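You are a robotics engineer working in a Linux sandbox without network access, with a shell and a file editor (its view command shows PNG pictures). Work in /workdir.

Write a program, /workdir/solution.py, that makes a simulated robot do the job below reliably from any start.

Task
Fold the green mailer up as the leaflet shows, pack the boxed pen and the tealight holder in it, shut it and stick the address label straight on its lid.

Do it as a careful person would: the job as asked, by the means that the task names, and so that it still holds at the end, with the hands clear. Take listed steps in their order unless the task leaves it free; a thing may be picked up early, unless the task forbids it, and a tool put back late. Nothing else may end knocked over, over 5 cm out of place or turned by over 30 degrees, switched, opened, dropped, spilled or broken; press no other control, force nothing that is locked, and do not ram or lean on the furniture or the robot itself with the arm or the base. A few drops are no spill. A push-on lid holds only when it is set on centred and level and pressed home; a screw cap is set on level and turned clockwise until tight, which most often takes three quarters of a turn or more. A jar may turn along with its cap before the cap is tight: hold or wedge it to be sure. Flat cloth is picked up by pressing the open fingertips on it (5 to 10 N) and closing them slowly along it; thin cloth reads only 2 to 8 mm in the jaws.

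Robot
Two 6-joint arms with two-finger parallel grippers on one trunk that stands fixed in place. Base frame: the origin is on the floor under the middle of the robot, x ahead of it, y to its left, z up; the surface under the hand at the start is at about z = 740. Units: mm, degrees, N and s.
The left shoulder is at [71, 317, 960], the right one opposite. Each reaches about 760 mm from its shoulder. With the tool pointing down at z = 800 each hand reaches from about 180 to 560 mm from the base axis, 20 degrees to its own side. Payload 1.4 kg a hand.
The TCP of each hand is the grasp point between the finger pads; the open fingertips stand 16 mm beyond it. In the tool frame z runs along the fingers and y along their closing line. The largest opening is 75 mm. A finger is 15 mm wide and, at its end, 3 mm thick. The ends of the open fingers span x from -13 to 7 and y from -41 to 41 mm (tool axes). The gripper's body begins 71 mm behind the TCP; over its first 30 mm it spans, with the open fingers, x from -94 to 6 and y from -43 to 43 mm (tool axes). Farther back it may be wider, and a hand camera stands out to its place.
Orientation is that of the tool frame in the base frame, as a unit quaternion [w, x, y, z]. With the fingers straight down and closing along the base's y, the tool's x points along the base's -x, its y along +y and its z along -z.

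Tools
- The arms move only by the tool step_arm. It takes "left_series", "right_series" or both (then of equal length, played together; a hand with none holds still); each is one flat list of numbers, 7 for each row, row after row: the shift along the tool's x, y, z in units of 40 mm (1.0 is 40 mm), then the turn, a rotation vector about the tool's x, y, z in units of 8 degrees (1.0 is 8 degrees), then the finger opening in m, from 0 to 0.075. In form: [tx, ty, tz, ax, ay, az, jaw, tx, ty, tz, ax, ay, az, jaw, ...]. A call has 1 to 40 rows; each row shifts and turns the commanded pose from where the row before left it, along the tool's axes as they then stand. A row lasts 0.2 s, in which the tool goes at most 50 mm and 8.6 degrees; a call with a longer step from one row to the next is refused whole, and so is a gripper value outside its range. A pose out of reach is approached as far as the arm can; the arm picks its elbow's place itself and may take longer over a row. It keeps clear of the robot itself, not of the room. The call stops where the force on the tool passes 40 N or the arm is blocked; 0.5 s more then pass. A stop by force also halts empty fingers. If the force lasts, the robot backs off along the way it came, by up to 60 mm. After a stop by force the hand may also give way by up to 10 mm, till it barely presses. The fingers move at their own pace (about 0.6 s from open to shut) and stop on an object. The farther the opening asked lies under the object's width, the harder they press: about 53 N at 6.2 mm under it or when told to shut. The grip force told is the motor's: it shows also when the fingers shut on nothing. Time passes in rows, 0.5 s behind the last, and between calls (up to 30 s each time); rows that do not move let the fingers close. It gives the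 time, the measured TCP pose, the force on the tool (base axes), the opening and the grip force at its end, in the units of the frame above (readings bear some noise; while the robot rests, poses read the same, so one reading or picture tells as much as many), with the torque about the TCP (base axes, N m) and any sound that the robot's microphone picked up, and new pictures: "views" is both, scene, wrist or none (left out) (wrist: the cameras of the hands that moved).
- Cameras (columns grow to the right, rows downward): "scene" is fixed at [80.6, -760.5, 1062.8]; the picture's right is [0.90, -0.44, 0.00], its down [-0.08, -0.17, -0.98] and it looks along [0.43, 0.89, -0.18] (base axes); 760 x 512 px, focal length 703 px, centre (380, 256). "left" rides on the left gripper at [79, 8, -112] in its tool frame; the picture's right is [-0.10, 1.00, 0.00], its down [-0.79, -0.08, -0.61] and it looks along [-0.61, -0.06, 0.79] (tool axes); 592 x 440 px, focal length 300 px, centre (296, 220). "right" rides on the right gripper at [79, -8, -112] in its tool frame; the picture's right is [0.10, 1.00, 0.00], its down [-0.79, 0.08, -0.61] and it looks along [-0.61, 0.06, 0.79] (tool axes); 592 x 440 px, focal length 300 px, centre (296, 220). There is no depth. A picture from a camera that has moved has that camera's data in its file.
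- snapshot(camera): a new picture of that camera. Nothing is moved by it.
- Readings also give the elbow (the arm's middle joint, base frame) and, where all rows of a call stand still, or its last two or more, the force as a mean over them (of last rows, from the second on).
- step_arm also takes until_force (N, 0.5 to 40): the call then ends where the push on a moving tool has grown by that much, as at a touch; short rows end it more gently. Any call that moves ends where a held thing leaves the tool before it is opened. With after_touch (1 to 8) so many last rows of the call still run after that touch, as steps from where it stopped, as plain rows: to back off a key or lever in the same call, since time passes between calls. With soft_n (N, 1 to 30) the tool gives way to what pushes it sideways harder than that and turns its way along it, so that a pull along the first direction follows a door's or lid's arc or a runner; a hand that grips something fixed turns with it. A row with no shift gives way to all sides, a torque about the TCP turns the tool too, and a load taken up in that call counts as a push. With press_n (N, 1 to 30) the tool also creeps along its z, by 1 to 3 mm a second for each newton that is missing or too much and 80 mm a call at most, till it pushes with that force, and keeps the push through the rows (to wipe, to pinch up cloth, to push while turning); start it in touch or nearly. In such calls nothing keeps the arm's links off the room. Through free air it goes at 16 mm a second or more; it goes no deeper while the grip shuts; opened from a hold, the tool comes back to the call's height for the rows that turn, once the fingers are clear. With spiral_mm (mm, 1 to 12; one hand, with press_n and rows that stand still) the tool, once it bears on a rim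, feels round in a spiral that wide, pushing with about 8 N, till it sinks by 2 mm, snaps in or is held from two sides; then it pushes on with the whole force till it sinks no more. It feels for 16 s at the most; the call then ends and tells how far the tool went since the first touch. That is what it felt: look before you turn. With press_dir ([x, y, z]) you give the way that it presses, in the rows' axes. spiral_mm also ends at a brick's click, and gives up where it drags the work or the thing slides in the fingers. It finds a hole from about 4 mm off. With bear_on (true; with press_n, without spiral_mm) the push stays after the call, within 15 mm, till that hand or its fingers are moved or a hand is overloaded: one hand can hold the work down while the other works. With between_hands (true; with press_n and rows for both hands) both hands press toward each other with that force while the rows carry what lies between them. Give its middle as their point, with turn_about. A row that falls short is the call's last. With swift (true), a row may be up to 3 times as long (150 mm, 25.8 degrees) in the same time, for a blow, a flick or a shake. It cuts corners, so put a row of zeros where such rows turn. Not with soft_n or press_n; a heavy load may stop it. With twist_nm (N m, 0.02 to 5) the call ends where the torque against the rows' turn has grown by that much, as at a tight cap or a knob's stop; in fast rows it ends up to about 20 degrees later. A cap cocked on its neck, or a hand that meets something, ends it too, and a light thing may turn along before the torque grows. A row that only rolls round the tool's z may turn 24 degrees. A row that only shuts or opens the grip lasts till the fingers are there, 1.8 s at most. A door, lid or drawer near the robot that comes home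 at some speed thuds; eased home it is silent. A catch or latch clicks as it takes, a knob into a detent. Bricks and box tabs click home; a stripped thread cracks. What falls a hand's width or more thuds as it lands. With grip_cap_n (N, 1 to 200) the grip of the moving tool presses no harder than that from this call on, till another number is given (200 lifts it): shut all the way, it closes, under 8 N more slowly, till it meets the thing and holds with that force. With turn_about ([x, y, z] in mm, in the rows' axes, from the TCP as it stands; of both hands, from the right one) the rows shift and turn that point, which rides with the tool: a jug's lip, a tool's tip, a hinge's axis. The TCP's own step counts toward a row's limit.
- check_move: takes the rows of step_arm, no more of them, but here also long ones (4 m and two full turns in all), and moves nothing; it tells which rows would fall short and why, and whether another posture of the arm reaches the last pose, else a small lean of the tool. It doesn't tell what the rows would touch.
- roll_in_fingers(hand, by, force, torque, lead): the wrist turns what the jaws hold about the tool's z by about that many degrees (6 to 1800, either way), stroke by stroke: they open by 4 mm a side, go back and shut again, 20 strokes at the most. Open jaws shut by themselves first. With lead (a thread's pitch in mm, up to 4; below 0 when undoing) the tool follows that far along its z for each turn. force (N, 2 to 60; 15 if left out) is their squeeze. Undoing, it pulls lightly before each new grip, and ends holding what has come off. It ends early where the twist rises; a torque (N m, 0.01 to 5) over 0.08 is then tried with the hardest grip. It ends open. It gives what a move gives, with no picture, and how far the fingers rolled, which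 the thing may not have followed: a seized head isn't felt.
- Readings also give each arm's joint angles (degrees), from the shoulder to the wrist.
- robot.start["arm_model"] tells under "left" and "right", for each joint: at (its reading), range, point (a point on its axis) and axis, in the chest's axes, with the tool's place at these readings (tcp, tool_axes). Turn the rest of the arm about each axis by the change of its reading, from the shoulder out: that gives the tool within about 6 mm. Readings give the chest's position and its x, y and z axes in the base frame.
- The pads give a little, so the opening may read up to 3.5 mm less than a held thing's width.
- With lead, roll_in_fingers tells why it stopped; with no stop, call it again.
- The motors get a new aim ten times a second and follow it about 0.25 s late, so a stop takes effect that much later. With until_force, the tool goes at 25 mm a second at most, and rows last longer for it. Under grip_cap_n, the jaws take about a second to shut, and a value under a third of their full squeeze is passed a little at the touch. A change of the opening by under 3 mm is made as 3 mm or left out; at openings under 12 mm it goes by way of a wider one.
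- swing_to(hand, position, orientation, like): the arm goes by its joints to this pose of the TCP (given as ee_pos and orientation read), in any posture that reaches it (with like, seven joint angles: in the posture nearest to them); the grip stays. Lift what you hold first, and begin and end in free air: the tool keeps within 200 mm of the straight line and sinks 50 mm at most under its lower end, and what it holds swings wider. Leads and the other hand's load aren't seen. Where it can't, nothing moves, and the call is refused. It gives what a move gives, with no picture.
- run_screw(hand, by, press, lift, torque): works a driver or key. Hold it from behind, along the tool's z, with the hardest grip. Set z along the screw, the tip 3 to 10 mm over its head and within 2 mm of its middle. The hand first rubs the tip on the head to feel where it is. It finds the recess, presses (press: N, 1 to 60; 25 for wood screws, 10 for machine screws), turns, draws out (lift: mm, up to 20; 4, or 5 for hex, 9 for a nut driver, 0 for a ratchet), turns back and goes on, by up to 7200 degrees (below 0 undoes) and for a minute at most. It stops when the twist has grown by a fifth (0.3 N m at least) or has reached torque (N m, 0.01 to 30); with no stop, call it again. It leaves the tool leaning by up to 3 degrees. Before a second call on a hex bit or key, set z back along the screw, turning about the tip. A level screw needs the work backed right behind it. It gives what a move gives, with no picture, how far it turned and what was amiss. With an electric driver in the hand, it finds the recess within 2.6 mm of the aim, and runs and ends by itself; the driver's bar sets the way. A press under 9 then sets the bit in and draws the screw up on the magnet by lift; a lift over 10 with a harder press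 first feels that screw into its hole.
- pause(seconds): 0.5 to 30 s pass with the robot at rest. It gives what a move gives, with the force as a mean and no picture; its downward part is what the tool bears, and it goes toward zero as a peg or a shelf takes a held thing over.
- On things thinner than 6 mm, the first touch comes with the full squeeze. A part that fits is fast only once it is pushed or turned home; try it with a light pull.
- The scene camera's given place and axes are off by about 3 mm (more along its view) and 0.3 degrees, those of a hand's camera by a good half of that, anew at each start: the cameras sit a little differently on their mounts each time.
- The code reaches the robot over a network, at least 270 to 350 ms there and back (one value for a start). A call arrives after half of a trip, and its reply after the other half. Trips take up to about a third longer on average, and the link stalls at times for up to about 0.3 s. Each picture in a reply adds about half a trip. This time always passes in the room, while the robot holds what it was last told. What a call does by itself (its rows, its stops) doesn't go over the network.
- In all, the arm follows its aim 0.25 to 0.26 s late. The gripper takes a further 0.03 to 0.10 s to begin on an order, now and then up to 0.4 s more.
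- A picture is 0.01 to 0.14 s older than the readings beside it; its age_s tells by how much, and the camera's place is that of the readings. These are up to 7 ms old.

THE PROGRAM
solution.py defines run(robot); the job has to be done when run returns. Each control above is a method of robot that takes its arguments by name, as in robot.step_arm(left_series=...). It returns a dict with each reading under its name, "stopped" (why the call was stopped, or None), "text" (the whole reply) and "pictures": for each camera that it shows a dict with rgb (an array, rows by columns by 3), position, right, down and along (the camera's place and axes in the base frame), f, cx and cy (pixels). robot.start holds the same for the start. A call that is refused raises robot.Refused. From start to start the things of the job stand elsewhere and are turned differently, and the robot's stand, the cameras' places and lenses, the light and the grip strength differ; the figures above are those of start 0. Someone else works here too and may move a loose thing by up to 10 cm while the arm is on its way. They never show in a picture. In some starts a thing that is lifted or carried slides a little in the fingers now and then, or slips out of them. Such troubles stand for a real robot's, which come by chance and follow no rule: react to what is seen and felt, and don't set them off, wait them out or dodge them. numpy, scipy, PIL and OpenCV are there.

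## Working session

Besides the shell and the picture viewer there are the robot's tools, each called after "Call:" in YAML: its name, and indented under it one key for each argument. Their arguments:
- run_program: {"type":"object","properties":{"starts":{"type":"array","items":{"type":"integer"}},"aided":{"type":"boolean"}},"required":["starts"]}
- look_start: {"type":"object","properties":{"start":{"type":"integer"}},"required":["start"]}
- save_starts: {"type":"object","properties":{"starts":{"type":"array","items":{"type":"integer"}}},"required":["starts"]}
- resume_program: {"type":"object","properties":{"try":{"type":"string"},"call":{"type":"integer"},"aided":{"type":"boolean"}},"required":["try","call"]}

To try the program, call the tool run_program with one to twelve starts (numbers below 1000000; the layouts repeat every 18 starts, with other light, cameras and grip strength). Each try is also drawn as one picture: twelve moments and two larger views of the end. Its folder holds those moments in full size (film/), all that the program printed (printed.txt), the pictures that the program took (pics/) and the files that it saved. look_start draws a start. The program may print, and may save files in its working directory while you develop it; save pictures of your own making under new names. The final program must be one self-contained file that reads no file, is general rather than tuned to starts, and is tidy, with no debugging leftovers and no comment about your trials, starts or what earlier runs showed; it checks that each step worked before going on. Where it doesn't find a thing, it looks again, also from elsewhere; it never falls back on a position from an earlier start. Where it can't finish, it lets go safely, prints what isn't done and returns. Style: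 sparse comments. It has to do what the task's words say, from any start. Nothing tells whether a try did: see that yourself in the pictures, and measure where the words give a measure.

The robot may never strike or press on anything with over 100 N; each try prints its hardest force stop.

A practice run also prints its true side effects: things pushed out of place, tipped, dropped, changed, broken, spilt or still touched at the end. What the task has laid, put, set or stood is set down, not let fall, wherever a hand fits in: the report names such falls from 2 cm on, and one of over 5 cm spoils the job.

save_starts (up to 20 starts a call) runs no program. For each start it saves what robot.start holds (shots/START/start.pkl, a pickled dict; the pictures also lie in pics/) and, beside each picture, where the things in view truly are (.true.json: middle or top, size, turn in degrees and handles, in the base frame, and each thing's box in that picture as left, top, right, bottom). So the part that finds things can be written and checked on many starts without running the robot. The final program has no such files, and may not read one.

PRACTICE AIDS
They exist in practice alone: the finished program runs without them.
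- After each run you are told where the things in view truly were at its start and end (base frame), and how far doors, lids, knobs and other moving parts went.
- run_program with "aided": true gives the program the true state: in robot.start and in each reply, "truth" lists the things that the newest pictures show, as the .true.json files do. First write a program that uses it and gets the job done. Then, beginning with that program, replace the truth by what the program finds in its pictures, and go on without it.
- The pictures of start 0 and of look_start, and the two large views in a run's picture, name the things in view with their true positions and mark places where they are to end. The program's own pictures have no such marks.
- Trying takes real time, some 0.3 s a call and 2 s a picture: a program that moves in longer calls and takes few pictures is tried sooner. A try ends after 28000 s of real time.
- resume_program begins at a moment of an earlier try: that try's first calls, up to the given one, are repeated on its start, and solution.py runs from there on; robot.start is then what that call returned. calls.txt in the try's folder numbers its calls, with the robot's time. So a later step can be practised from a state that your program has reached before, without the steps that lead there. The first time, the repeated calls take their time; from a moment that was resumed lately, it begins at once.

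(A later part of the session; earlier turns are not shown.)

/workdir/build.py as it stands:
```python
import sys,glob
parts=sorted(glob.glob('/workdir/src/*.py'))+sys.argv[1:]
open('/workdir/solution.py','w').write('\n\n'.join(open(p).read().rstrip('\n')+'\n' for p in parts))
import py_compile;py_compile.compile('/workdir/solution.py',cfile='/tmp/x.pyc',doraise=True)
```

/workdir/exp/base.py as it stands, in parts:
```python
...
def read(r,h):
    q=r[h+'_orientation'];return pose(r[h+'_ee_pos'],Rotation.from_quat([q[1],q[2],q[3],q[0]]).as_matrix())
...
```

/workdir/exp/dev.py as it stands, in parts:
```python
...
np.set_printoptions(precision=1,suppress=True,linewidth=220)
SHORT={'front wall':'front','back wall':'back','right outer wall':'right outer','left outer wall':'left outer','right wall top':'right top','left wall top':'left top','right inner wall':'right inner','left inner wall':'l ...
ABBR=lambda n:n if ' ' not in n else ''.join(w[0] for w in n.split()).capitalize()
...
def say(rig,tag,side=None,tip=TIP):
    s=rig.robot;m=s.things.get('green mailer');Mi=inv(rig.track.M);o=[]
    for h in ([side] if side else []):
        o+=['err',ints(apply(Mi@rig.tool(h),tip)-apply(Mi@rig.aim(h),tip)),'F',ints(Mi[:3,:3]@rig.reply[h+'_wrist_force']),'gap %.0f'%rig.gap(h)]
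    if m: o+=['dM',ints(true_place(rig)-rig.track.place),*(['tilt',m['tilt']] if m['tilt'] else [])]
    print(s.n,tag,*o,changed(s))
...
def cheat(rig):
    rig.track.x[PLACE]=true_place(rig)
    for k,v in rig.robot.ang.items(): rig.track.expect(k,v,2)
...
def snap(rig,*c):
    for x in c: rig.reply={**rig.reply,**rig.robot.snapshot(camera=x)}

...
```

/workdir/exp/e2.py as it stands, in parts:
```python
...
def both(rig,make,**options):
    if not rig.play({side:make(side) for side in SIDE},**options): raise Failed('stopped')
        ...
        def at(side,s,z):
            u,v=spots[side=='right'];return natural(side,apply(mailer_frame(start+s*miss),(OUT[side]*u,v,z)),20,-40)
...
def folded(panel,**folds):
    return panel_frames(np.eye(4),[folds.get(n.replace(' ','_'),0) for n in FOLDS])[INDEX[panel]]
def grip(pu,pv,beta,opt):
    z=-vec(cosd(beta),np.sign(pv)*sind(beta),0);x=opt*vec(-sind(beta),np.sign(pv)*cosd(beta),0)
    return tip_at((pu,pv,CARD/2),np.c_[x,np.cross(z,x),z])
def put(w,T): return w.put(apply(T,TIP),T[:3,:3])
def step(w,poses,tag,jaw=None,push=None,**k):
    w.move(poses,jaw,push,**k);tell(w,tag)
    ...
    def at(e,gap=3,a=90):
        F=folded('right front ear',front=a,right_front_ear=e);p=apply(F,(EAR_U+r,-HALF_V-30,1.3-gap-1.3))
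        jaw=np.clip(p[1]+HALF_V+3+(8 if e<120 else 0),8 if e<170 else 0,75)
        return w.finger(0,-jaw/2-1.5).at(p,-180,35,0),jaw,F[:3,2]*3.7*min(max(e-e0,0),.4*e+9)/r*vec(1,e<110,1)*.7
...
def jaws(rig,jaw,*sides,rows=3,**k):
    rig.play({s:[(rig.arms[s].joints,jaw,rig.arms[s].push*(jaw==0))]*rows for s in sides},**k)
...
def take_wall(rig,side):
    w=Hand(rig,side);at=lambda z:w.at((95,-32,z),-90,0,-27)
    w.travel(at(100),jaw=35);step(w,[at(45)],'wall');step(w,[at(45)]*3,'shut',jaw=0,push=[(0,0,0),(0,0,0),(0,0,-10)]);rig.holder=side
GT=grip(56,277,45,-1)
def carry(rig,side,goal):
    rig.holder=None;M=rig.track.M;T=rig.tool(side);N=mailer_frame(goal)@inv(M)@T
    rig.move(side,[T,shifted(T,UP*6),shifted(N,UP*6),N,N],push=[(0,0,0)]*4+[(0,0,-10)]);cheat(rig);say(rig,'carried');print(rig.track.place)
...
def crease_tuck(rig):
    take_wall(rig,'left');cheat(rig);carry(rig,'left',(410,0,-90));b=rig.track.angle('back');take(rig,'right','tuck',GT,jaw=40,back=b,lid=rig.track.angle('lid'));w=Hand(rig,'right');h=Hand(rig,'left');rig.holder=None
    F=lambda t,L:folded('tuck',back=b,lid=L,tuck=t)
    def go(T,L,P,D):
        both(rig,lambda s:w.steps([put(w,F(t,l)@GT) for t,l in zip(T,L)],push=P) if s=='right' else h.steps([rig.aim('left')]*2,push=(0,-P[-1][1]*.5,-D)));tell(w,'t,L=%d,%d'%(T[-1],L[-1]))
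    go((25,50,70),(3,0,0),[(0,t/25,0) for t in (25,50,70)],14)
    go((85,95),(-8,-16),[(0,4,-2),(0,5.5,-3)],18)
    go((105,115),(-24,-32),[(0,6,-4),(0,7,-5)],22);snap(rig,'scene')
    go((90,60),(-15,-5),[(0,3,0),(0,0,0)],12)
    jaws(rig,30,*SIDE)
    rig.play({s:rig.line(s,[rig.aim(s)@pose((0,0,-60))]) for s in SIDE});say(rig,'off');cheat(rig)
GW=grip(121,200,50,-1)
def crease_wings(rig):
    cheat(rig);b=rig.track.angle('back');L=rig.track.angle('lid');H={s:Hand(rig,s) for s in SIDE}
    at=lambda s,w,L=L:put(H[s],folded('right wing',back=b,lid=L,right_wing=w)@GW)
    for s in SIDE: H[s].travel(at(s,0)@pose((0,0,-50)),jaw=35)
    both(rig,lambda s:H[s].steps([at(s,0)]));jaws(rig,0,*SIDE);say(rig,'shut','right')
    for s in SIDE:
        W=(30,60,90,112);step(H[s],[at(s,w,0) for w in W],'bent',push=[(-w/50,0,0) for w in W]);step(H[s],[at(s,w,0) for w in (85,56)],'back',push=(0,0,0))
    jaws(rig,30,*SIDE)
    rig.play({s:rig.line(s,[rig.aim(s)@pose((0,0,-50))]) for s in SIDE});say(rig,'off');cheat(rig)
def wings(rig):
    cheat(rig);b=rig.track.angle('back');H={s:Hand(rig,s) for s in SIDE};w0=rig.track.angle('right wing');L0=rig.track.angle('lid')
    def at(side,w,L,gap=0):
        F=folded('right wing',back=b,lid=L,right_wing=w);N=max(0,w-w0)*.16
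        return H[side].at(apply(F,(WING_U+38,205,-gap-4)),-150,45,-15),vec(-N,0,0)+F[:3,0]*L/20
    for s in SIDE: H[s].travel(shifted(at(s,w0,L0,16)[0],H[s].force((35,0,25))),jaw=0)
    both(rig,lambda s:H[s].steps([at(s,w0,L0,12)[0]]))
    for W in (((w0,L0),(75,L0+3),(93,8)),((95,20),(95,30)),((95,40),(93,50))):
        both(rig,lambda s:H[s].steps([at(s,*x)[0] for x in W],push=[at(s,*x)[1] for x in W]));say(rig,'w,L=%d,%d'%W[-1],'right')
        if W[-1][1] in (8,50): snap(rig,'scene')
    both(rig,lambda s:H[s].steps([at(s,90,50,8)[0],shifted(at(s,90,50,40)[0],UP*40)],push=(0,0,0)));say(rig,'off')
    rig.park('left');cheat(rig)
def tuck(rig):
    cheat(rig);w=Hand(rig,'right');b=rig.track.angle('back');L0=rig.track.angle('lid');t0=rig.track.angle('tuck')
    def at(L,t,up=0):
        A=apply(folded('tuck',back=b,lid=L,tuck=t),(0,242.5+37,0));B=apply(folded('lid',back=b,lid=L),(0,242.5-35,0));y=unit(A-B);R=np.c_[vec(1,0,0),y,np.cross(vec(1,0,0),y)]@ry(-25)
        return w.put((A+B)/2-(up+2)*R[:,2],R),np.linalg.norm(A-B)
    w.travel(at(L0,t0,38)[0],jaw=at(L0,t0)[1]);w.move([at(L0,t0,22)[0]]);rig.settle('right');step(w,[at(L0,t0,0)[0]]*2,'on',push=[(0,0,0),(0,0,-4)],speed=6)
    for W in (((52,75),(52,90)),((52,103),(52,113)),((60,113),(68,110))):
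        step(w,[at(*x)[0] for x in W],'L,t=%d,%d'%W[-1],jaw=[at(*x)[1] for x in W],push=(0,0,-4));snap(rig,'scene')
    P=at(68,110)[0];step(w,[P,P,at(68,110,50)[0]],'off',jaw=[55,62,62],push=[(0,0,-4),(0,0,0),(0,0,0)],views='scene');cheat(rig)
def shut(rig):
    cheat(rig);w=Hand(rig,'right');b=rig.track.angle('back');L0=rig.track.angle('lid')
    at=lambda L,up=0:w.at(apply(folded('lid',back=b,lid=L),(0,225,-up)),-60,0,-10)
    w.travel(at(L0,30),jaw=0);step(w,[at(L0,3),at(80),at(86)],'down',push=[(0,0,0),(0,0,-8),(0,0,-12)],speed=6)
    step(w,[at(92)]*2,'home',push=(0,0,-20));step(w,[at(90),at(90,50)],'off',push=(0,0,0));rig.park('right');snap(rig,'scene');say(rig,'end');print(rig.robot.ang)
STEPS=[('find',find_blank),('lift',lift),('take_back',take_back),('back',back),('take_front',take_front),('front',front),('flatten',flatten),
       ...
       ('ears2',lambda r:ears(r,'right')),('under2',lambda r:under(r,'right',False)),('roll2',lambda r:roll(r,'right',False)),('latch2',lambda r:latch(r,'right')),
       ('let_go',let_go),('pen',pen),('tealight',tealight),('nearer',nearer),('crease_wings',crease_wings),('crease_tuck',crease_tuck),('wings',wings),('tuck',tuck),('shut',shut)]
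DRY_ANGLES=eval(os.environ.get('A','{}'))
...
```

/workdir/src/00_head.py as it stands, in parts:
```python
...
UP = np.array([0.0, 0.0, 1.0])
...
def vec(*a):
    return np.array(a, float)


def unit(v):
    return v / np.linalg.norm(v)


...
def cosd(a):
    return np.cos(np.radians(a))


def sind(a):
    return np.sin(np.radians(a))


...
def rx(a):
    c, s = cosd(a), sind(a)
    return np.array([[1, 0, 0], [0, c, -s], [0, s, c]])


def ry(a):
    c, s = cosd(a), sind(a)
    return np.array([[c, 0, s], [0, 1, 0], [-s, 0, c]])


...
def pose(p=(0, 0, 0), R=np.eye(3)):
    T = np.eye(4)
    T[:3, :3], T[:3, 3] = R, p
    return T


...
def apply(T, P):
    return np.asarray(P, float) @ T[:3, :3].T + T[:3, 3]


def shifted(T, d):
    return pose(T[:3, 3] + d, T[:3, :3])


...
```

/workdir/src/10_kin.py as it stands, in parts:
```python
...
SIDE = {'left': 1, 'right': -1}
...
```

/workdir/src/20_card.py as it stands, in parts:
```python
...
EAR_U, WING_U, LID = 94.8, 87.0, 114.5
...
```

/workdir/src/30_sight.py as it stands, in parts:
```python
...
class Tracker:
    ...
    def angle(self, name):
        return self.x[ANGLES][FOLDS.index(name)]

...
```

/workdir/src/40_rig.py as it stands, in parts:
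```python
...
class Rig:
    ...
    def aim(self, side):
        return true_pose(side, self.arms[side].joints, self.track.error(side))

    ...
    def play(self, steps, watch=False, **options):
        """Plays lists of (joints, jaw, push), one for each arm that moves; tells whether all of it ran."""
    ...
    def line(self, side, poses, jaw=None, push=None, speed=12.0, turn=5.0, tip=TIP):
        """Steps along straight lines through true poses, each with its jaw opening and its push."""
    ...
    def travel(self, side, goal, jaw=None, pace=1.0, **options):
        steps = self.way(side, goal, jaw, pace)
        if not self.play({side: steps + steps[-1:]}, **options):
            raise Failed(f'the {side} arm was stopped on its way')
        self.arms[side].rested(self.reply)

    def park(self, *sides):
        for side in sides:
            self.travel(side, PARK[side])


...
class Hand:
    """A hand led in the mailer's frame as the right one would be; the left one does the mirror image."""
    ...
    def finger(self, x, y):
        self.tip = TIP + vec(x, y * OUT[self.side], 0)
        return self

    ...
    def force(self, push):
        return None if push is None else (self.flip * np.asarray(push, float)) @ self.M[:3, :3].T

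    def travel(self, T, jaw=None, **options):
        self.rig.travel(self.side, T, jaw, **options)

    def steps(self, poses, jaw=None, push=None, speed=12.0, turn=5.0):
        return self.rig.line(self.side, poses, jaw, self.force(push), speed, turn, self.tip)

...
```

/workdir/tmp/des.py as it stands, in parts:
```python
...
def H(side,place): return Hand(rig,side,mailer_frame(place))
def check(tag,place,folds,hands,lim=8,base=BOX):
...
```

View /workdir/tmp/m.png

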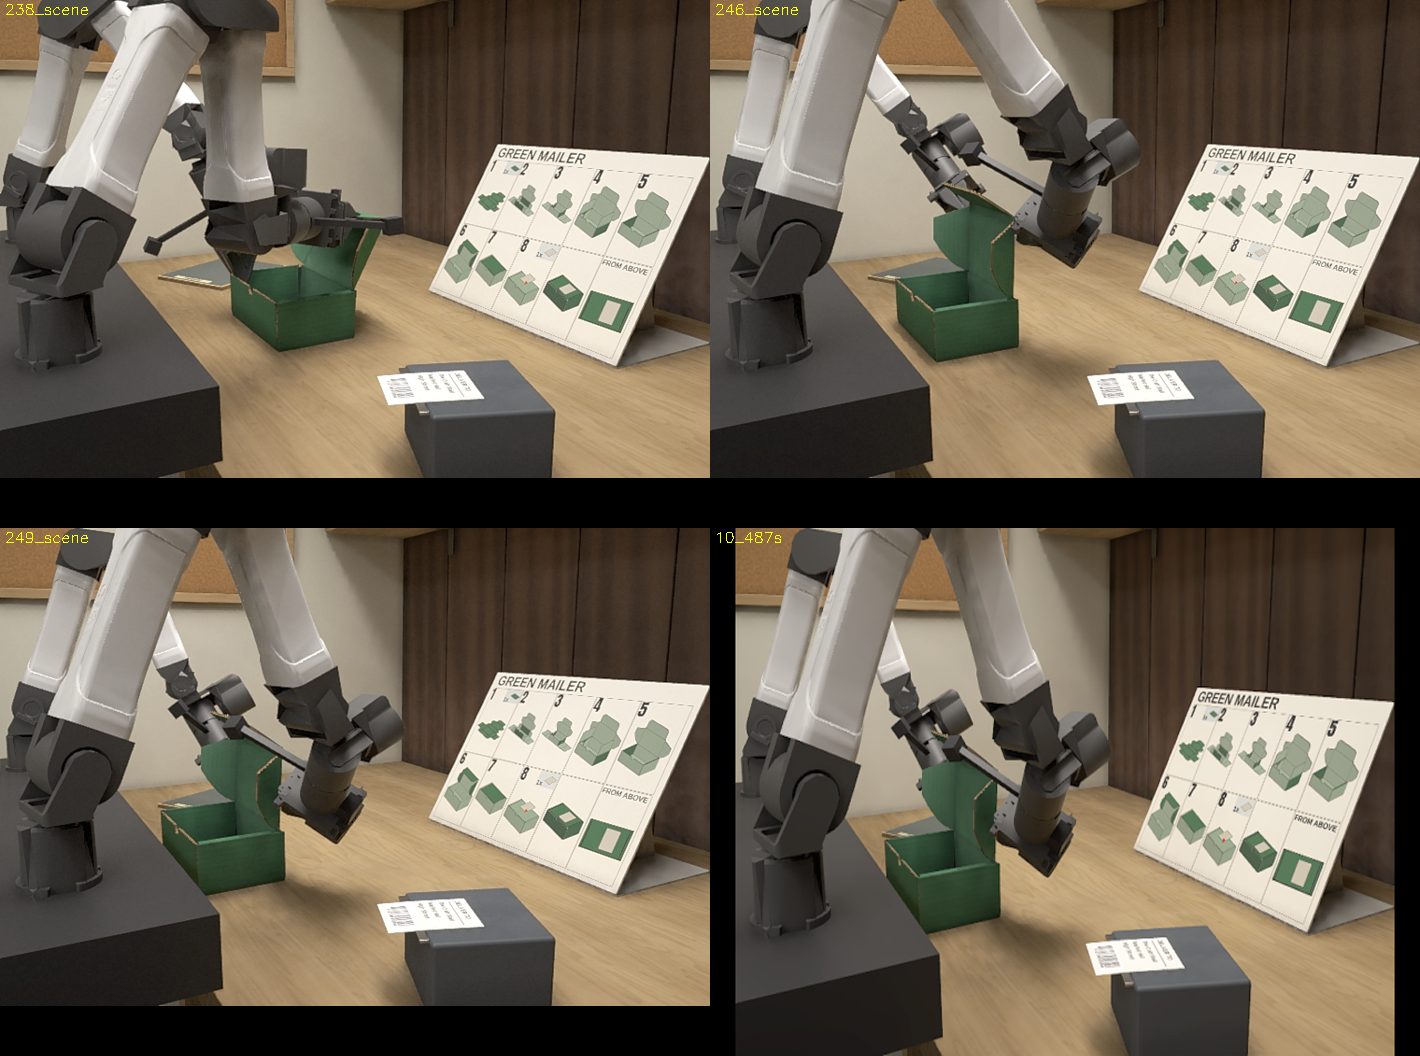

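```bash
cd /workdir/tmp && cat > d1.py <<'E'
from des import *
for pl in ((400,0,-90),(400,-60,-90),(400,-40,-70)):
 for G,g in ((grip(124,202,40,-1),40),(grip(124,202,52,-1),52),):
  for w in (0,125,145):
    check('%s b%d w%d'%(pl[1:],g,w),pl,{'right wing':w,'left wing':75},{'right':(put(H('right',pl),folded('right wing',back=89,right_wing=w)@G),2),'left':(H('left',pl).at((95,-32,45),-90,0,-27),8)},lim=12)
E
python3 d1.py | sed 's/f[+-]:\(Rw\|Lo\|Lt\|Li\)=[-0-9]*//g'
```

```text
(0, -90) b40 w0 R ik39   L ik51 f+:Lw=-1    body:Lw=-1 arms 150 motor-f+
(0, -90) b40 w125 R ik38   L ik51 f+:Lw=-1    body:Lw=-1 arms -18 motor-motor
(0, -90) b40 w145 R ik1(j4)  f+:tuck=1  body:tuck=1 L ik51 f+:Lw=-1    body:Lw=-1 arms -28 motor-link2
(0, -90) b52 w0 R ik34   L ik51 f+:Lw=-1    body:Lw=-1 arms 128 motor-f+
(0, -90) b52 w125 R ik33 f+:tuck=-0   f-:tuck=11 body:tuck=7 L ik51 f+:Lw=-1    body:Lw=-1 arms 15 motor-motor
(0, -90) b52 w145 R ik8(j4) f+:tuck=-1   f-:tuck=8 body:tuck=-7 L ik51 f+:Lw=-1    body:Lw=-1 arms -16 wrist-cam
(-60, -90) b40 w0 R ik28   L ik63 f+:Lw=-1    body:Lw=-1 arms 145 motor-f+
(-60, -90) b40 w125 R ik41   L ik63 f+:Lw=-1    body:Lw=-1 arms -10 motor-motor
(-60, -90) b40 w145 R ik17  f+:tuck=1  body:tuck=1 L ik63 f+:Lw=-1    body:Lw=-1 arms -27 motor-link2
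(-60, -90) b52 w0 R ik28   L ik63 f+:Lw=-1    body:Lw=-1 arms 123 motor-f+
(-60, -90) b52 w125 R ik43 f+:tuck=-0   f-:tuck=11 body:tuck=7 L ik63 f+:Lw=-1    body:Lw=-1 arms 12 motor-body
(-60, -90) b52 w145 R ik20 f+:tuck=-1   f-:tuck=8 body:tuck=-7 L ik63 f+:Lw=-1    body:Lw=-1 arms -22 motor-boom
(-40, -70) b40 w0 R ik-9(j4)   L ik51 f+:Lw=-1    body:Lw=-1 arms 140 motor-f+
(-40, -70) b40 w125 R ik50   L ik51 f+:Lw=-1    body:Lw=-1 arms -10 motor-wrist
(-40, -70) b40 w145 R ik40  f+:tuck=1  body:tuck=1 L ik51 f+:Lw=-1    body:Lw=-1 arms -21 wrist-cam
(-40, -70) b52 w0 R ik-0(j4)   L ik51 f+:Lw=-1    body:Lw=-1 arms 120 motor-body
(-40, -70) b52 w125 R ik55 f+:tuck=-0   f-:tuck=11 body:tuck=7 L ik51 f+:Lw=-1    body:Lw=-1 arms -7 motor-boom
(-40, -70) b52 w145 R ik35 f+:tuck=-1   f-:tuck=8 body:tuck=-7 L ik51 f+:Lw=-1    body:Lw=-1 arms -19 motor-boom
```

```bash
cd /workdir/tmp && cat > d1.py <<'E'
from des import *
pl=(405,0,-90)
for wt,beta in ((62,35),(55,42)):
  R=(folded('right wing',back=90,right_wing=wt)@grip(0,1,beta,-1))[:3,:3]
  for w,L in ((70,-5),(80,-5),(92,0),(93,25),(93,48)):
    F=folded('right wing',back=89,lid=L,right_wing=w)
    check('%d,%d: %d %d'%(wt,beta,w,L),pl,{'tuck':57,'lid':L,'right wing':w,'left wing':w},{s:(H(s,pl).put(apply(F,(WING_U+36,204,-3)),R),0) for s in SIDE},lim=12)
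  n=R[:,1]*np.sign(R[0,1])*cosd(12)+R[:,2]*-sind(12);print('face normal',n*100)
E
python3 d1.py
```

```text
62,35: 70 -5 L ik39 f+:Lw=2 f-:Lw=-1 R ik39 f+:Rw=-1 f-:Rw=2 arms 146 body-body
62,35: 80 -5 L ik39 f+:Lw=2 f-:Lw=-1 R ik39 f+:Rw=-1 f-:Rw=2 arms 134 body-body
62,35: 92 0 L ik38 f+:Lw=1 f-:Lw=-1 f-:tuck=7 R ik38 f+:Rw=-1 f+:tuck=7 f-:Rw=1 arms 119 body-body
62,35: 93 25 L ik30 f+:Lw=1 f+:tuck=10 f-:Lw=-1 f-:tuck=3 R ik30 f+:Rw=-1 f+:tuck=3 f-:Rw=1 f-:tuck=10 arms 118 body-body
62,35: 93 48 L ik25 f+:Lw=1 f+:lid=6 f-:Lw=-1 f-:tuck=1 R ik25 f+:Rw=-1 f+:tuck=1 f-:Rw=1 f-:lid=6 arms 118 body-body
face normal [94.4 30.9 11.9]
55,42: 70 -5 L ik48 f+:Lw=2 f-:Lw=-1 f-:tuck=11 R ik48 f+:Rw=-1 f+:tuck=11 f-:Rw=2 arms 139 body-body
55,42: 80 -5 L ik48 f+:Lw=1 f-:Lw=-1 f-:tuck=9 R ik48 f+:Rw=-1 f+:tuck=9 f-:Rw=1 arms 127 body-body
55,42: 92 0 L ik46 f+:Lw=1 f+:tuck=8 f-:Lw=-1 f-:tuck=2 R ik46 f+:Rw=-1 f+:tuck=2 f-:Rw=1 f-:tuck=8 arms 112 body-body
55,42: 93 25 L ik38 f+:Lw=1 f+:tuck=7 f-:Lw=-1 f-:tuck=1 R ik38 f+:Rw=-1 f+:tuck=1 f-:Rw=1 f-:tuck=7 arms 111 body-body
55,42: 93 48 L ik32 f+:Lw=1 f+:lid=2 f-:tuck=-1 f-:Lw=-1 R ik32 f+:tuck=-1 f+:Rw=-1 f-:Rw=1 f-:lid=2 arms 111 body-body
face normal [89.  43.4 13.9]
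```

```bash
cd /workdir/tmp && cat > d1.py <<'E'
from des import *
pl=(405,0,-90)
for wt,beta,roll in ((70,35,12),(70,38,20),(78,35,20)):
  R=ry(roll)@(folded('right wing',back=90,right_wing=wt)@grip(0,1,beta,-1))[:3,:3]
  for w,L in ((92,0),(93,25),(93,46)):
    F=folded('right wing',back=89,lid=L,right_wing=w)
    check('%d,%d: %d %d'%(wt,beta,w,L),pl,{'tuck':57,'lid':L,'right wing':w,'left wing':w},{s:(H(s,pl).put(apply(F,(WING_U+33,196,-3)),R),0) for s in SIDE},lim=15)
  n=R[:,1]*np.sign(R[0,1])*cosd(12)+R[:,2]*-sind(12);print('face normal',n*100)
E
python3 d1.py | sed 's/f[+-]:[RL]w=[-0-9]*//g'
```

```text
70,35: 92 0 L ik33   f-:tuck=14 R ik33  f+:tuck=14  arms 161 body-body
70,35: 93 25 L ik26   f-:tuck=10 R ik26  f+:tuck=10  arms 159 body-body
70,35: 93 46 L ik22  f+:lid=15  f-:lid=5 R ik22  f+:lid=5  f-:lid=15 arms 159 body-body
face normal [98.1 17.5 -8.7]
70,38: 92 0 L ik32   R ik32   arms 175 f--f+
70,38: 93 25 L ik25   R ik25   arms 173 f--f+
70,38: 93 46 L ik21   f-:lid=12 R ik21  f+:lid=12  arms 173 f--f+
face normal [ 96.   18.1 -21.3]
78,35: 92 0 L ik31   R ik31   arms 159 body-body
78,35: 93 25 L ik24   R ik24   arms 157 body-body
78,35: 93 46 L ik20   f-:tuck=11 R ik20  f+:tuck=11  arms 157 body-body
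face normal [ 97.3   3.7 -22.7]
```

```bash
cd /workdir && python3 - <<'E'
s=open('exp/e2.py').read()
a=s.index('def wings(');b=s.index('def tuck(')
s=s[:a]+'''def wings(rig):
    cheat(rig);b=rig.track.angle('back');H={s:Hand(rig,s) for s in SIDE};w0=min(rig.track.angle(s+' wing') for s in SIDE);L0=rig.track.angle('lid')
    R=ry(18)@(folded('right wing',back=90,right_wing=75)@grip(0,1,38,-1))[:3,:3]
    at=lambda s,L,gap,d=33:H[s].put(apply(folded('right wing',back=b,lid=L,right_wing=90),(WING_U+d,196,-3-gap)),R)
    for s in SIDE: H[s].travel(shifted(at(s,L0,58,26),UP*30),jaw=0)
    both(rig,lambda s:H[s].steps([at(s,L0,45,24)]));say(rig,'beside','right')
    N=.2*(92-w0)
    for W in (((L0,20,27,.4),),((L0+3,8,31,.75),(L0+6,-2,33,1)),((15,-2,33,1),(30,-2,33,1)),((40,-2,33,1),(48,-2,33,.9))):
        both(rig,lambda s:H[s].steps([at(s,*x[:3]) for x in W],push=[(-N*x[3],0,-max(x[0],0)/20) for x in W],speed=8));say(rig,'L,gap=%d,%d'%W[-1][:2],'right')
        if W[-1][0] in (L0+6,48): snap(rig,'scene')
    both(rig,lambda s:H[s].steps([at(s,48,4),shifted(at(s,48,35),UP*30)],push=(0,0,0)));say(rig,'off')
    rig.park('left');cheat(rig)
'''+s[b:]
open('exp/e2.py','w').write(s)
E
python3 build.py exp/dev.py exp/e2.py
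```

```text
(no output)
```

Call:
resume_program:
  try: "061_start3"
  call: 190
  aided: true

```text
start 3: the program ran to its end; ended at 489 s after 11 calls; force stops 0; side effects: none; picture: runs/062_start3/film.png
truly, at the start (base frame, mm): green mailer middle [384.0, -3.0, 741.0], turned -75.0 degrees; boxed pen middle [456.0, 402.0, 758.0], turned -58.0 degrees; green mailer inside top [387.0, -2.0, 743.0], turned -75.0 degrees; tealight holder middle [388.0, 339.0, 759.0], turned -60.0 degrees; address label middle [360.0, -433.0, 815.0], turned -111.0 degrees; green mailer right front ear middle [326.0, -144.0, 741.0], turned to -0.0 degrees (shut 90.0, open 0.0); green mailer front wall middle [294.0, -27.0, 741.0], turned to 0.0 degrees (shut 90.0, open 0.0); green mailer right outer wall middle [418.0, -131.0, 741.0], turned to -0.0 degrees (shut 90.0, open 0.0); green mailer left inner wall middle [330.0, 198.0, 741.0], turned to 0.0 degrees (shut 90.0, open 0.0); green mailer left wall top middle [339.0, 162.0, 741.0], turned to 0.0 degrees (shut 90.0, open 0.0); green mailer right wall top middle [428.0, -168.0, 741.0], turned to 0.0 degrees (shut 90.0, open 0.0); green mailer left outer wall middle [349.0, 126.0, 741.0], turned to -0.0 degrees (shut 90.0, open 0.0); green mailer right inner wall middle [437.0, -204.0, 741.0], turned to 0.0 degrees (shut 90.0, open 0.0); green mailer left back ear middle [441.0, 138.0, 741.0], turned to 0.0 degrees (shut 90.0, open 0.0); green mailer left front ear middle [263.0, 91.0, 741.0], turned to -0.0 degrees (shut 90.0, open 0.0); green mailer right back ear middle [504.0, -96.0, 741.0], turned to 0.0 degrees (shut 90.0, open 0.0)
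truly, at the end (base frame, mm): green mailer middle [404.0, -9.0, 741.0], turned -88.0 degrees; boxed pen middle [437.0, -10.0, 752.0], turned -91.0 degrees; green mailer inside top [408.0, -9.0, 743.0], turned -88.0 degrees; tealight holder middle [384.0, -6.0, 753.0], turned -92.0 degrees; address label middle [360.0, -433.0, 815.0], turned -111.0 degrees; green mailer right wall top middle [408.0, -104.0, 811.0], turned to 81.5 degrees (shut 90.0, open 0.0); green mailer right lid wing middle [453.0, -108.0, 871.0], turned to 58.7 degrees (shut 90.0, open 0.0); green mailer right front ear middle [375.0, -105.0, 775.0], turned to 89.5 degrees (shut 90.0, open 0.0); green mailer right outer wall middle [408.0, -107.0, 776.0], turned to 89.7 degrees (shut 90.0, open 0.0); green mailer right inner wall middle [408.0, -100.0, 778.0], turned to 97.8 degrees (shut 90.0, open 0.0); green mailer right back ear middle [440.0, -103.0, 775.0], turned to 89.5 degrees (shut 90.0, open 0.0); green mailer front wall middle [345.0, -11.0, 776.0], turned to 89.2 degrees (shut 90.0, open 0.0); green mailer lid middle [471.0, -6.0, 867.0], turned to -7.9 degrees (shut 90.0, open 0.0); green mailer tuck flap middle [456.0, -7.0, 944.0], turned to 57.6 degrees (shut 90.0, open 0.0); green mailer back wall middle [463.0, -7.0, 776.0], turned to 89.9 degrees (shut 90.0, open 0.0); green mailer left wall top middle [400.0, 86.0, 811.0], turned to 77.2 degrees (shut 90.0, open 0.0)
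truly, parts that move: green mailer right front ear turns from 90 (shut) to 0 (open) degrees: -0 at the start, -0 to 89.5 on the way, 89.5 at the end; green mailer front wall turns from 90 (shut) to 0 (open) degrees: 0 at the start, 0 to 89.3 on the way, 89.2 at the end; green mailer right outer wall turns from 90 (shut) to 0 (open) degrees: -0 at the start, -0 to 89.7 on the way, 89.7 at the end; green mailer left inner wall turns from 90 (shut) to 0 (open) degrees: 0 at the start, 0 to 102.3 on the way, 102 at the end; green mailer left wall top turns from 90 (shut) to 0 (open) degrees: 0 at the start, 0 to 78.5 on the way, 77.2 at the end; green mailer right wall top turns from 90 (shut) to 0 (open) degrees: 0 at the start, 0 to 81.5 on the way, 81.5 at the end; green mailer left outer wall turns from 90 (shut) to 0 (open) degrees: -0 at the start, -0 to 90.3 on the way, 89.7 at the end; green mailer right inner wall turns from 90 (shut) to 0 (open) degrees: 0 at the start, 0 to 98 on the way, 97.8 at the end
resume 467.3_[3 off 0.4
193 beside err 0,-1,-2 F 1,-1,2 gap 0 dM 0,0,0 Rfe=89 front=88 Ro=89 Li=102 Lt=77 Rt=81 Lo=89 Ri=97 Lbe=89 Lfe=89 Rbe=89 Lw=45 back=89 lid=-5 Rw=48 tuck=57
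194 L,gap=-5,20 err -9,-4,3 F 2,-2,0 gap 0 dM 3,0,0 Lw=72 lid=-8 Rw=73
195 L,gap=0,-2 err -22,-7,8 F 1,1,0 gap 0 dM -2,-1,2 Lw=110 Rw=111
197 L,gap=30,-2 err -27,-10,8 F 1,0,2 gap 0 dM 6,-11,0 Lw=60 Rw=58
198 L,gap=48,-2 err -22,-11,3 F 1,0,2 gap 0 dM 6,-11,0 
200 off dM 6,-11,0 
== wings done: call 201 t 489
ERROR Failed('the right arm does not reach there') tuck:1255 travel:830 travel:795 way:786 route:749
```

```bash
cd /workdir && sed -i 's/N=.2\*(92-w0)/N=.05*(92-w0)/' exp/e2.py && python3 build.py exp/dev.py exp/e2.py
```

```text
(no output)
```

Call:
resume_program:
  try: "061_start3"
  call: 190
  aided: true

```text
start 3: the program ran to its end; ended at 489 s after 11 calls; force stops 0; side effects: none; picture: runs/063_start3/film.png
truly, at the start (base frame, mm): green mailer middle [384.0, -3.0, 741.0], turned -75.0 degrees; boxed pen middle [456.0, 402.0, 758.0], turned -58.0 degrees; green mailer inside top [387.0, -2.0, 743.0], turned -75.0 degrees; tealight holder middle [388.0, 339.0, 759.0], turned -60.0 degrees; address label middle [360.0, -433.0, 815.0], turned -111.0 degrees; green mailer right front ear middle [326.0, -144.0, 741.0], turned to -0.0 degrees (shut 90.0, open 0.0); green mailer front wall middle [294.0, -27.0, 741.0], turned to 0.0 degrees (shut 90.0, open 0.0); green mailer right outer wall middle [418.0, -131.0, 741.0], turned to -0.0 degrees (shut 90.0, open 0.0); green mailer left inner wall middle [330.0, 198.0, 741.0], turned to 0.0 degrees (shut 90.0, open 0.0); green mailer left wall top middle [339.0, 162.0, 741.0], turned to 0.0 degrees (shut 90.0, open 0.0); green mailer right wall top middle [428.0, -168.0, 741.0], turned to 0.0 degrees (shut 90.0, open 0.0); green mailer left outer wall middle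 [349.0, 126.0, 741.0], turned to -0.0 degrees (shut 90.0, open 0.0); green mailer right inner wall middle [437.0, -204.0, 741.0], turned to 0.0 degrees (shut 90.0, open 0.0); green mailer left back ear middle [441.0, 138.0, 741.0], turned to 0.0 degrees (shut 90.0, open 0.0); green mailer left front ear middle [263.0, 91.0, 741.0], turned to -0.0 degrees (shut 90.0, open 0.0); green mailer right back ear middle [504.0, -96.0, 741.0], turned to 0.0 degrees (shut 90.0, open 0.0)
truly, at the end (base frame, mm): green mailer middle [396.0, 3.0, 741.0], turned -88.0 degrees; boxed pen middle [429.0, 2.0, 752.0], turned -92.0 degrees; address label middle [360.0, -433.0, 815.0], turned -111.0 degrees; green mailer right wall top middle [398.0, -92.0, 811.0], turned to 81.5 degrees (shut 90.0, open 0.0); green mailer right lid wing middle [441.0, -98.0, 870.0], turned to 52.9 degrees (shut 90.0, open 0.0); green mailer right outer wall middle [398.0, -95.0, 776.0], turned to 89.7 degrees (shut 90.0, open 0.0); green mailer right inner wall middle [398.0, -88.0, 778.0], turned to 97.8 degrees (shut 90.0, open 0.0); green mailer lid middle [459.0, 5.0, 868.0], turned to -5.5 degrees (shut 90.0, open 0.0); green mailer front wall middle [336.0, 2.0, 776.0], turned to 89.3 degrees (shut 90.0, open 0.0); green mailer tuck flap middle [439.0, 4.0, 944.0], turned to 57.5 degrees (shut 90.0, open 0.0); green mailer back wall middle [454.0, 5.0, 776.0], turned to 90.5 degrees (shut 90.0, open 0.0); green mailer left wall top middle [393.0, 98.0, 811.0], turned to 77.2 degrees (shut 90.0, open 0.0); order board middle [413.0, 376.0, 744.0], turned -60.0 degrees; green mailer left inner wall middle [393.0, 95.0, 778.0], turned to 102.0 degrees (shut 90.0, open 0.0); green mailer left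 lid wing middle [435.0, 106.0, 870.0], turned to 55.9 degrees (shut 90.0, open 0.0); green mailer left front ear middle [360.0, 97.0, 775.0], turned to 89.5 degrees (shut 90.0, open 0.0)
truly, parts that move: green mailer right front ear turns from 90 (shut) to 0 (open) degrees: -0 at the start, -0 to -0 on the way, -0 at the end; green mailer front wall turns from 90 (shut) to 0 (open) degrees: 0 at the start, 0 to 89.3 on the way, 89.3 at the end; green mailer right outer wall turns from 90 (shut) to 0 (open) degrees: -0 at the start, -0 to 89.7 on the way, 89.7 at the end; green mailer left inner wall turns from 90 (shut) to 0 (open) degrees: 0 at the start, 0 to 102 on the way, 102 at the end; green mailer left wall top turns from 90 (shut) to 0 (open) degrees: 0 at the start, 0 to 77.2 on the way, 77.2 at the end; green mailer right wall top turns from 90 (shut) to 0 (open) degrees: 0 at the start, 0 to 81.5 on the way, 81.5 at the end; green mailer left outer wall turns from 90 (shut) to 0 (open) degrees: -0 at the start, -0 to 89.7 on the way, 89.7 at the end; green mailer right inner wall turns from 90 (shut) to 0 (open) degrees: 0 at the start, 0 to 97.9 on the way, 97.8 at the end
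resume 467.3_[3 off 0.4
193 beside err 1,-1,-1 F 0,1,3 gap 0 dM 0,0,0 Rfe=89 front=88 Ro=89 Li=102 Lt=77 Rt=81 Lo=89 Ri=97 Lbe=89 Lfe=89 Rbe=89 Lw=45 back=89 lid=-5 Rw=48 tuck=57
194 L,gap=-5,20 err -1,-1,0 F 1,-2,0 gap 0 dM 2,0,0 Lw=64 lid=-7 Rw=64
195 L,gap=0,-2 err -1,0,2 F 1,3,-2 gap 0 dM 0,1,0 Lw=91 lid=-5 Rw=90
197 L,gap=30,-2 err -4,-6,-4 F 1,1,-4 gap 0 dM -2,1,0 Lw=55 Rw=52
198 L,gap=48,-2 err -2,-9,-8 F 1,0,2 gap 0 dM -2,1,0 
200 off dM -2,1,0 
== wings done: call 201 t 488
ERROR Failed('the right arm does not reach there') tuck:1255 travel:830 travel:795 way:786 route:749
```

```bash
cd /workdir
cd tmp && cat > d1.py <<'E'
from des import *
def hem(w,out,r=44,s=198):
    d=r*sind(min(w,90));u=WING_U+r*cosd(w) if w<=90 else WING_U+d/np.tan(np.radians(w))
    return u,d
for pl in ((400,0,-90),):
 for out in (50,60):
  for w in (0,60,90,132,175):
    h=H('left',pl);u,d=hem(min(w,132),out);jaw=d+2 if w<170 else 5;d=jaw-2
    h.finger(0,jaw/2*-1)
    T=h.at((u,59+3-d,69+72),0,out,0)
    check('o%d w%d'%(out,w),pl,{'left wing':w},{'left':(T,jaw),'right':(H('right',pl).at((95,-20,38),-90,0,-20),8)},lim=10)
 hold=H('left',pl).at((55,-58,45),0,35,0)
 for w in (0,132):
    h=H('right',pl);u,d=hem(w,55);jaw=d+2;h.finger(0,-jaw/2)
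    check('right w%d'%w,pl,{'left wing':93,'right wing':w},{'right':(h.at((u,62-d,141),0,55,0),jaw),'left':(hold,3)},lim=10)
 for G in (grip(50,279,60,-1),grip(45,279,70,-1)):
  for t,L in ((0,0),(70,0),(95,-16),(115,-32)):
    check('t%d'%t,pl,{'tuck':t,'lid':L,'left wing':93,'right wing':93},{'right':(put(H('right',pl),folded('tuck',back=89,lid=L,tuck=t)@G),2),'left':(hold,3)},lim=12)
E
python3 d1.py | sed 's/f[+-]:\(Ro\|Rt\|Ri\|front\|tuck\)=-[01]//g'
```

```text
o50 w0 L ik39 f+:Lw=-1 f-:Lw=0 R ik61     arms 149 f--motor
o50 w60 L ik40 f+:Lw=-1 R ik61     arms 126 f+-motor
o50 w90 L ik41 f+:Lw=-1 R ik61     arms 104 f+-motor
o50 w132 L ik43 f+:Lw=-1 R ik61     arms 65 f+-motor
o50 w175 L ik42 f+:Lw=-1 f+:lid=-1 f-:Lw=2 f-:lid=6 body:tuck=-3 wrist:tuck=8 R ik61     arms 66 f--motor
o60 w0 L ik28 f+:Lw=-1 f-:Lw=0 R ik61     arms 168 f--motor
o60 w60 L ik29 f+:Lw=-1 R ik61     arms 145 f+-motor
o60 w90 L ik30 f+:Lw=-1 R ik61     arms 123 f+-motor
o60 w132 L ik33 f+:Lw=-1 R ik61     arms 83 f+-motor
o60 w175 L ik32 f+:Lw=-1 f+:lid=-1 f-:Lw=3 f-:lid=6 body:tuck=7 R ik61     arms 85 f--motor
right w0 R ik33 f+:Rw=0 f-:Rw=-1 L ik51 f+:front=2 f+:Lt=8  f-:Lt=8 arms 176 body-f+
right w132 R ik38 f-:Rw=-1 L ik51 f+:front=2 f+:Lt=8  f-:Lt=8 arms 68 f+-f+
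t0 R ik14(j4)   L ik51 f+:front=2 f+:Lt=8  f-:Lt=8 body:Lw=10 arms 95 motor-f+
t70 R ik27   L ik51 f+:front=2 f+:Lt=8  f-:Lt=8 body:Lw=10 motor:tuck=5 arms 51 body-body
t95 R ik20  f+:Rw=11  L ik51 f+:front=2 f+:Lt=8  f-:Lt=8 arms 39 body-f+
t115 R ik10(j4)  f+:Rw=3  f-:Rw=8 L ik51 f+:front=2 f+:Lt=8  f-:Lt=8 arms 34 f+-f+
t0 R ik0(j4)   L ik51 f+:front=2 f+:Lt=8  f-:Lt=8 body:Lw=10 arms 75 motor-f+
t70 R ik33   L ik51 f+:front=2 f+:Lt=8  f-:Lt=8 body:Lw=10 motor:tuck=5 arms 27 body-body
t95 R ik26   L ik51 f+:front=2 f+:Lt=8  f-:Lt=8 arms 15 f--body
t115 R ik15   L ik51 f+:front=2 f+:Lt=8  f-:Lt=8 arms 10 f+-body
```

```bash
cd /workdir && python3 - <<'E'
s=open('exp/e2.py').read()
a=s.index('GW=grip(');b=s.index('def tuck(')
s=s[:a]+'''def hem(rig,side):
    cheat(rig);w=Hand(rig,side);F=folded('lid',back=rig.track.angle('back'),lid=rig.track.angle('lid'))
    def at(u,d,jaw): return w.finger(0,-jaw/2).at(apply(F,(u,198,d-1)),0,60,0)
    w.travel(shifted(at(132,-18,0),w.force((40,0,25))),jaw=0);step(w,[at(132,-14,0)],'behind')
    def go(tag,*W): step(w,[at(*x[:3]) for x in W],tag,jaw=[x[2] for x in W],push=[(-x[3],-x[4],0) for x in W],speed=8)
    go('w=60',(131,0,0,0,.5),(124,22,24,.7,1),(108,38,44,1.5,1))
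    go('w=90',(88,42,50,2.2,0))
    go('w=135',(65,40,48,2.5,-1),(42,38,46,2,-1.5))
    go('shut',(38,24,30,0,0),(38,8,9,0,0),(38,8,6,0,0),(38,8,6,0,0));snap(rig,'scene')
    go('open',(38,22,28,0,0),(42,38,46,0,0),(65,40,48,0,0),(100,42,50,0,0),(140,42,50,0,0));cheat(rig)
def take_front_wall(rig,side):
    w=Hand(rig,side);at=lambda z:w.at((50,-58,z),0,38,0)
    w.travel(at(100),jaw=30);step(w,[at(50)],'wall');jaws(rig,0,side);step(w,[at(50)]*2,'shut',push=(0,0,-10));rig.holder=side
def unhand(rig,*sides,by=60):
    rig.holder=None if rig.holder in sides else rig.holder
    jaws(rig,30,*sides);rig.play({s:rig.line(s,[rig.aim(s)@pose((0,0,-by))]) for s in sides});say(rig,'off');cheat(rig)
def hem_left(rig):
    take_wall(rig,'right');hem(rig,'left')
def hem_right(rig):
    take_front_wall(rig,'left');unhand(rig,'right');carry(rig,'left',(400,0,-90));rig.holder='left';hem(rig,'right')
'''+s[b:]
s=s.replace("take_wall(rig,'left');cheat(rig);carry(rig,'left',(410,0,-90));b=","b=").replace("GT=grip(56,277,45,-1)","GT=grip(52,279,58,-1)")
s=s.replace("('crease_wings',crease_wings),('crease_tuck',crease_tuck),('wings',wings)","('hem_left',hem_left),('hem_right',hem_right),('crease_tuck',crease_tuck)")
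s=s.replace("go((105,115),(-24,-32),[(0,6,-4),(0,7,-5)],22)","go((104,112),(-22,-28),[(0,6,-4),(0,7,-5)],16)").replace("[(0,4,-2),(0,5.5,-3)],18)","[(0,4,-2),(0,5.5,-3)],15)")
a=s.index('def tuck(');b=s.index('def shut(')
s=s[:a]+'''def tuck(rig):
    rig.park('left');cheat(rig);w=Hand(rig,'right');b=rig.track.angle('back');L0=rig.track.angle('lid');t0=rig.track.angle('tuck')
    def at(L,t,up=0,wide=0):
        A=apply(folded('tuck',back=b,lid=L,tuck=t),(0,242.5+37,0));B=apply(folded('lid',back=b,lid=L),(0,242.5-35,0));y=unit(A-B)
        y=rx(max(0,62-L-t/2))@y;jaw=(A-B)@y+wide;R=np.c_[vec(1,0,0),y,np.cross(vec(1,0,0),y)]@ry(-25)
        return w.finger(0,jaw/2).put(A-(up+2)*R[:,2],R),jaw
    def go(tag,W,push,**k): P,J=zip(*[at(*x) for x in W]);step(w,P,tag,jaw=J,push=push,speed=8,**k)
    P,J=at(L0,t0,35,6);w.travel(P,jaw=J);go('over',[(L0,t0,12,6)],(0,0,0))
    go('L=25',[(L0,t0,0,6),(10,t0+10,0,6),(25,t0+10,0,6)],[(0,0,0),(0,0,-2),(0,0,-2.5)])
    go('L=50',[(38,t0+8,0,4),(50,t0+6,0,0)],(0,0,-2.5));snap(rig,'scene')
    for W in (((50,78),(50,90)),((51,103),(52,115)),((60,113),(68,110))):
        go('L,t=%d,%d'%W[-1],W,(0,0,-2.5 if W[0][0]<55 else -4));snap(rig,'scene')
    go('off',[(68,110,0,12),(68,110,0,18),(68,110,45,18)],[(0,0,-4),(0,0,0),(0,0,0)],views='scene');cheat(rig)
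'''+s[b:]
open('exp/e2.py','w').write(s)
E
python3 build.py exp/dev.py exp/e2.py; A="{'back':88,'front':88}" python3 dry.py hem_left 388,0,-90; A="{'back':88,'front':88,'tuck':58,'lid':-5,'right wing':92,'left wing':92}" python3 dry.py tuck 400,0,-90 380,0,-90
```

```text
[388.   0. -90.]
(388, 0, -90) hem_left 25 (41s); hem_right 12 (56s); crease_tuck 1 (32s); tuck FAILED the right arm does not reach there @tuck:1255
(400, 0, -90) tuck FAILED the right arm does not reach there @tuck:1255
(380, 0, -90) tuck FAILED the right arm does not reach there @tuck:1255
```

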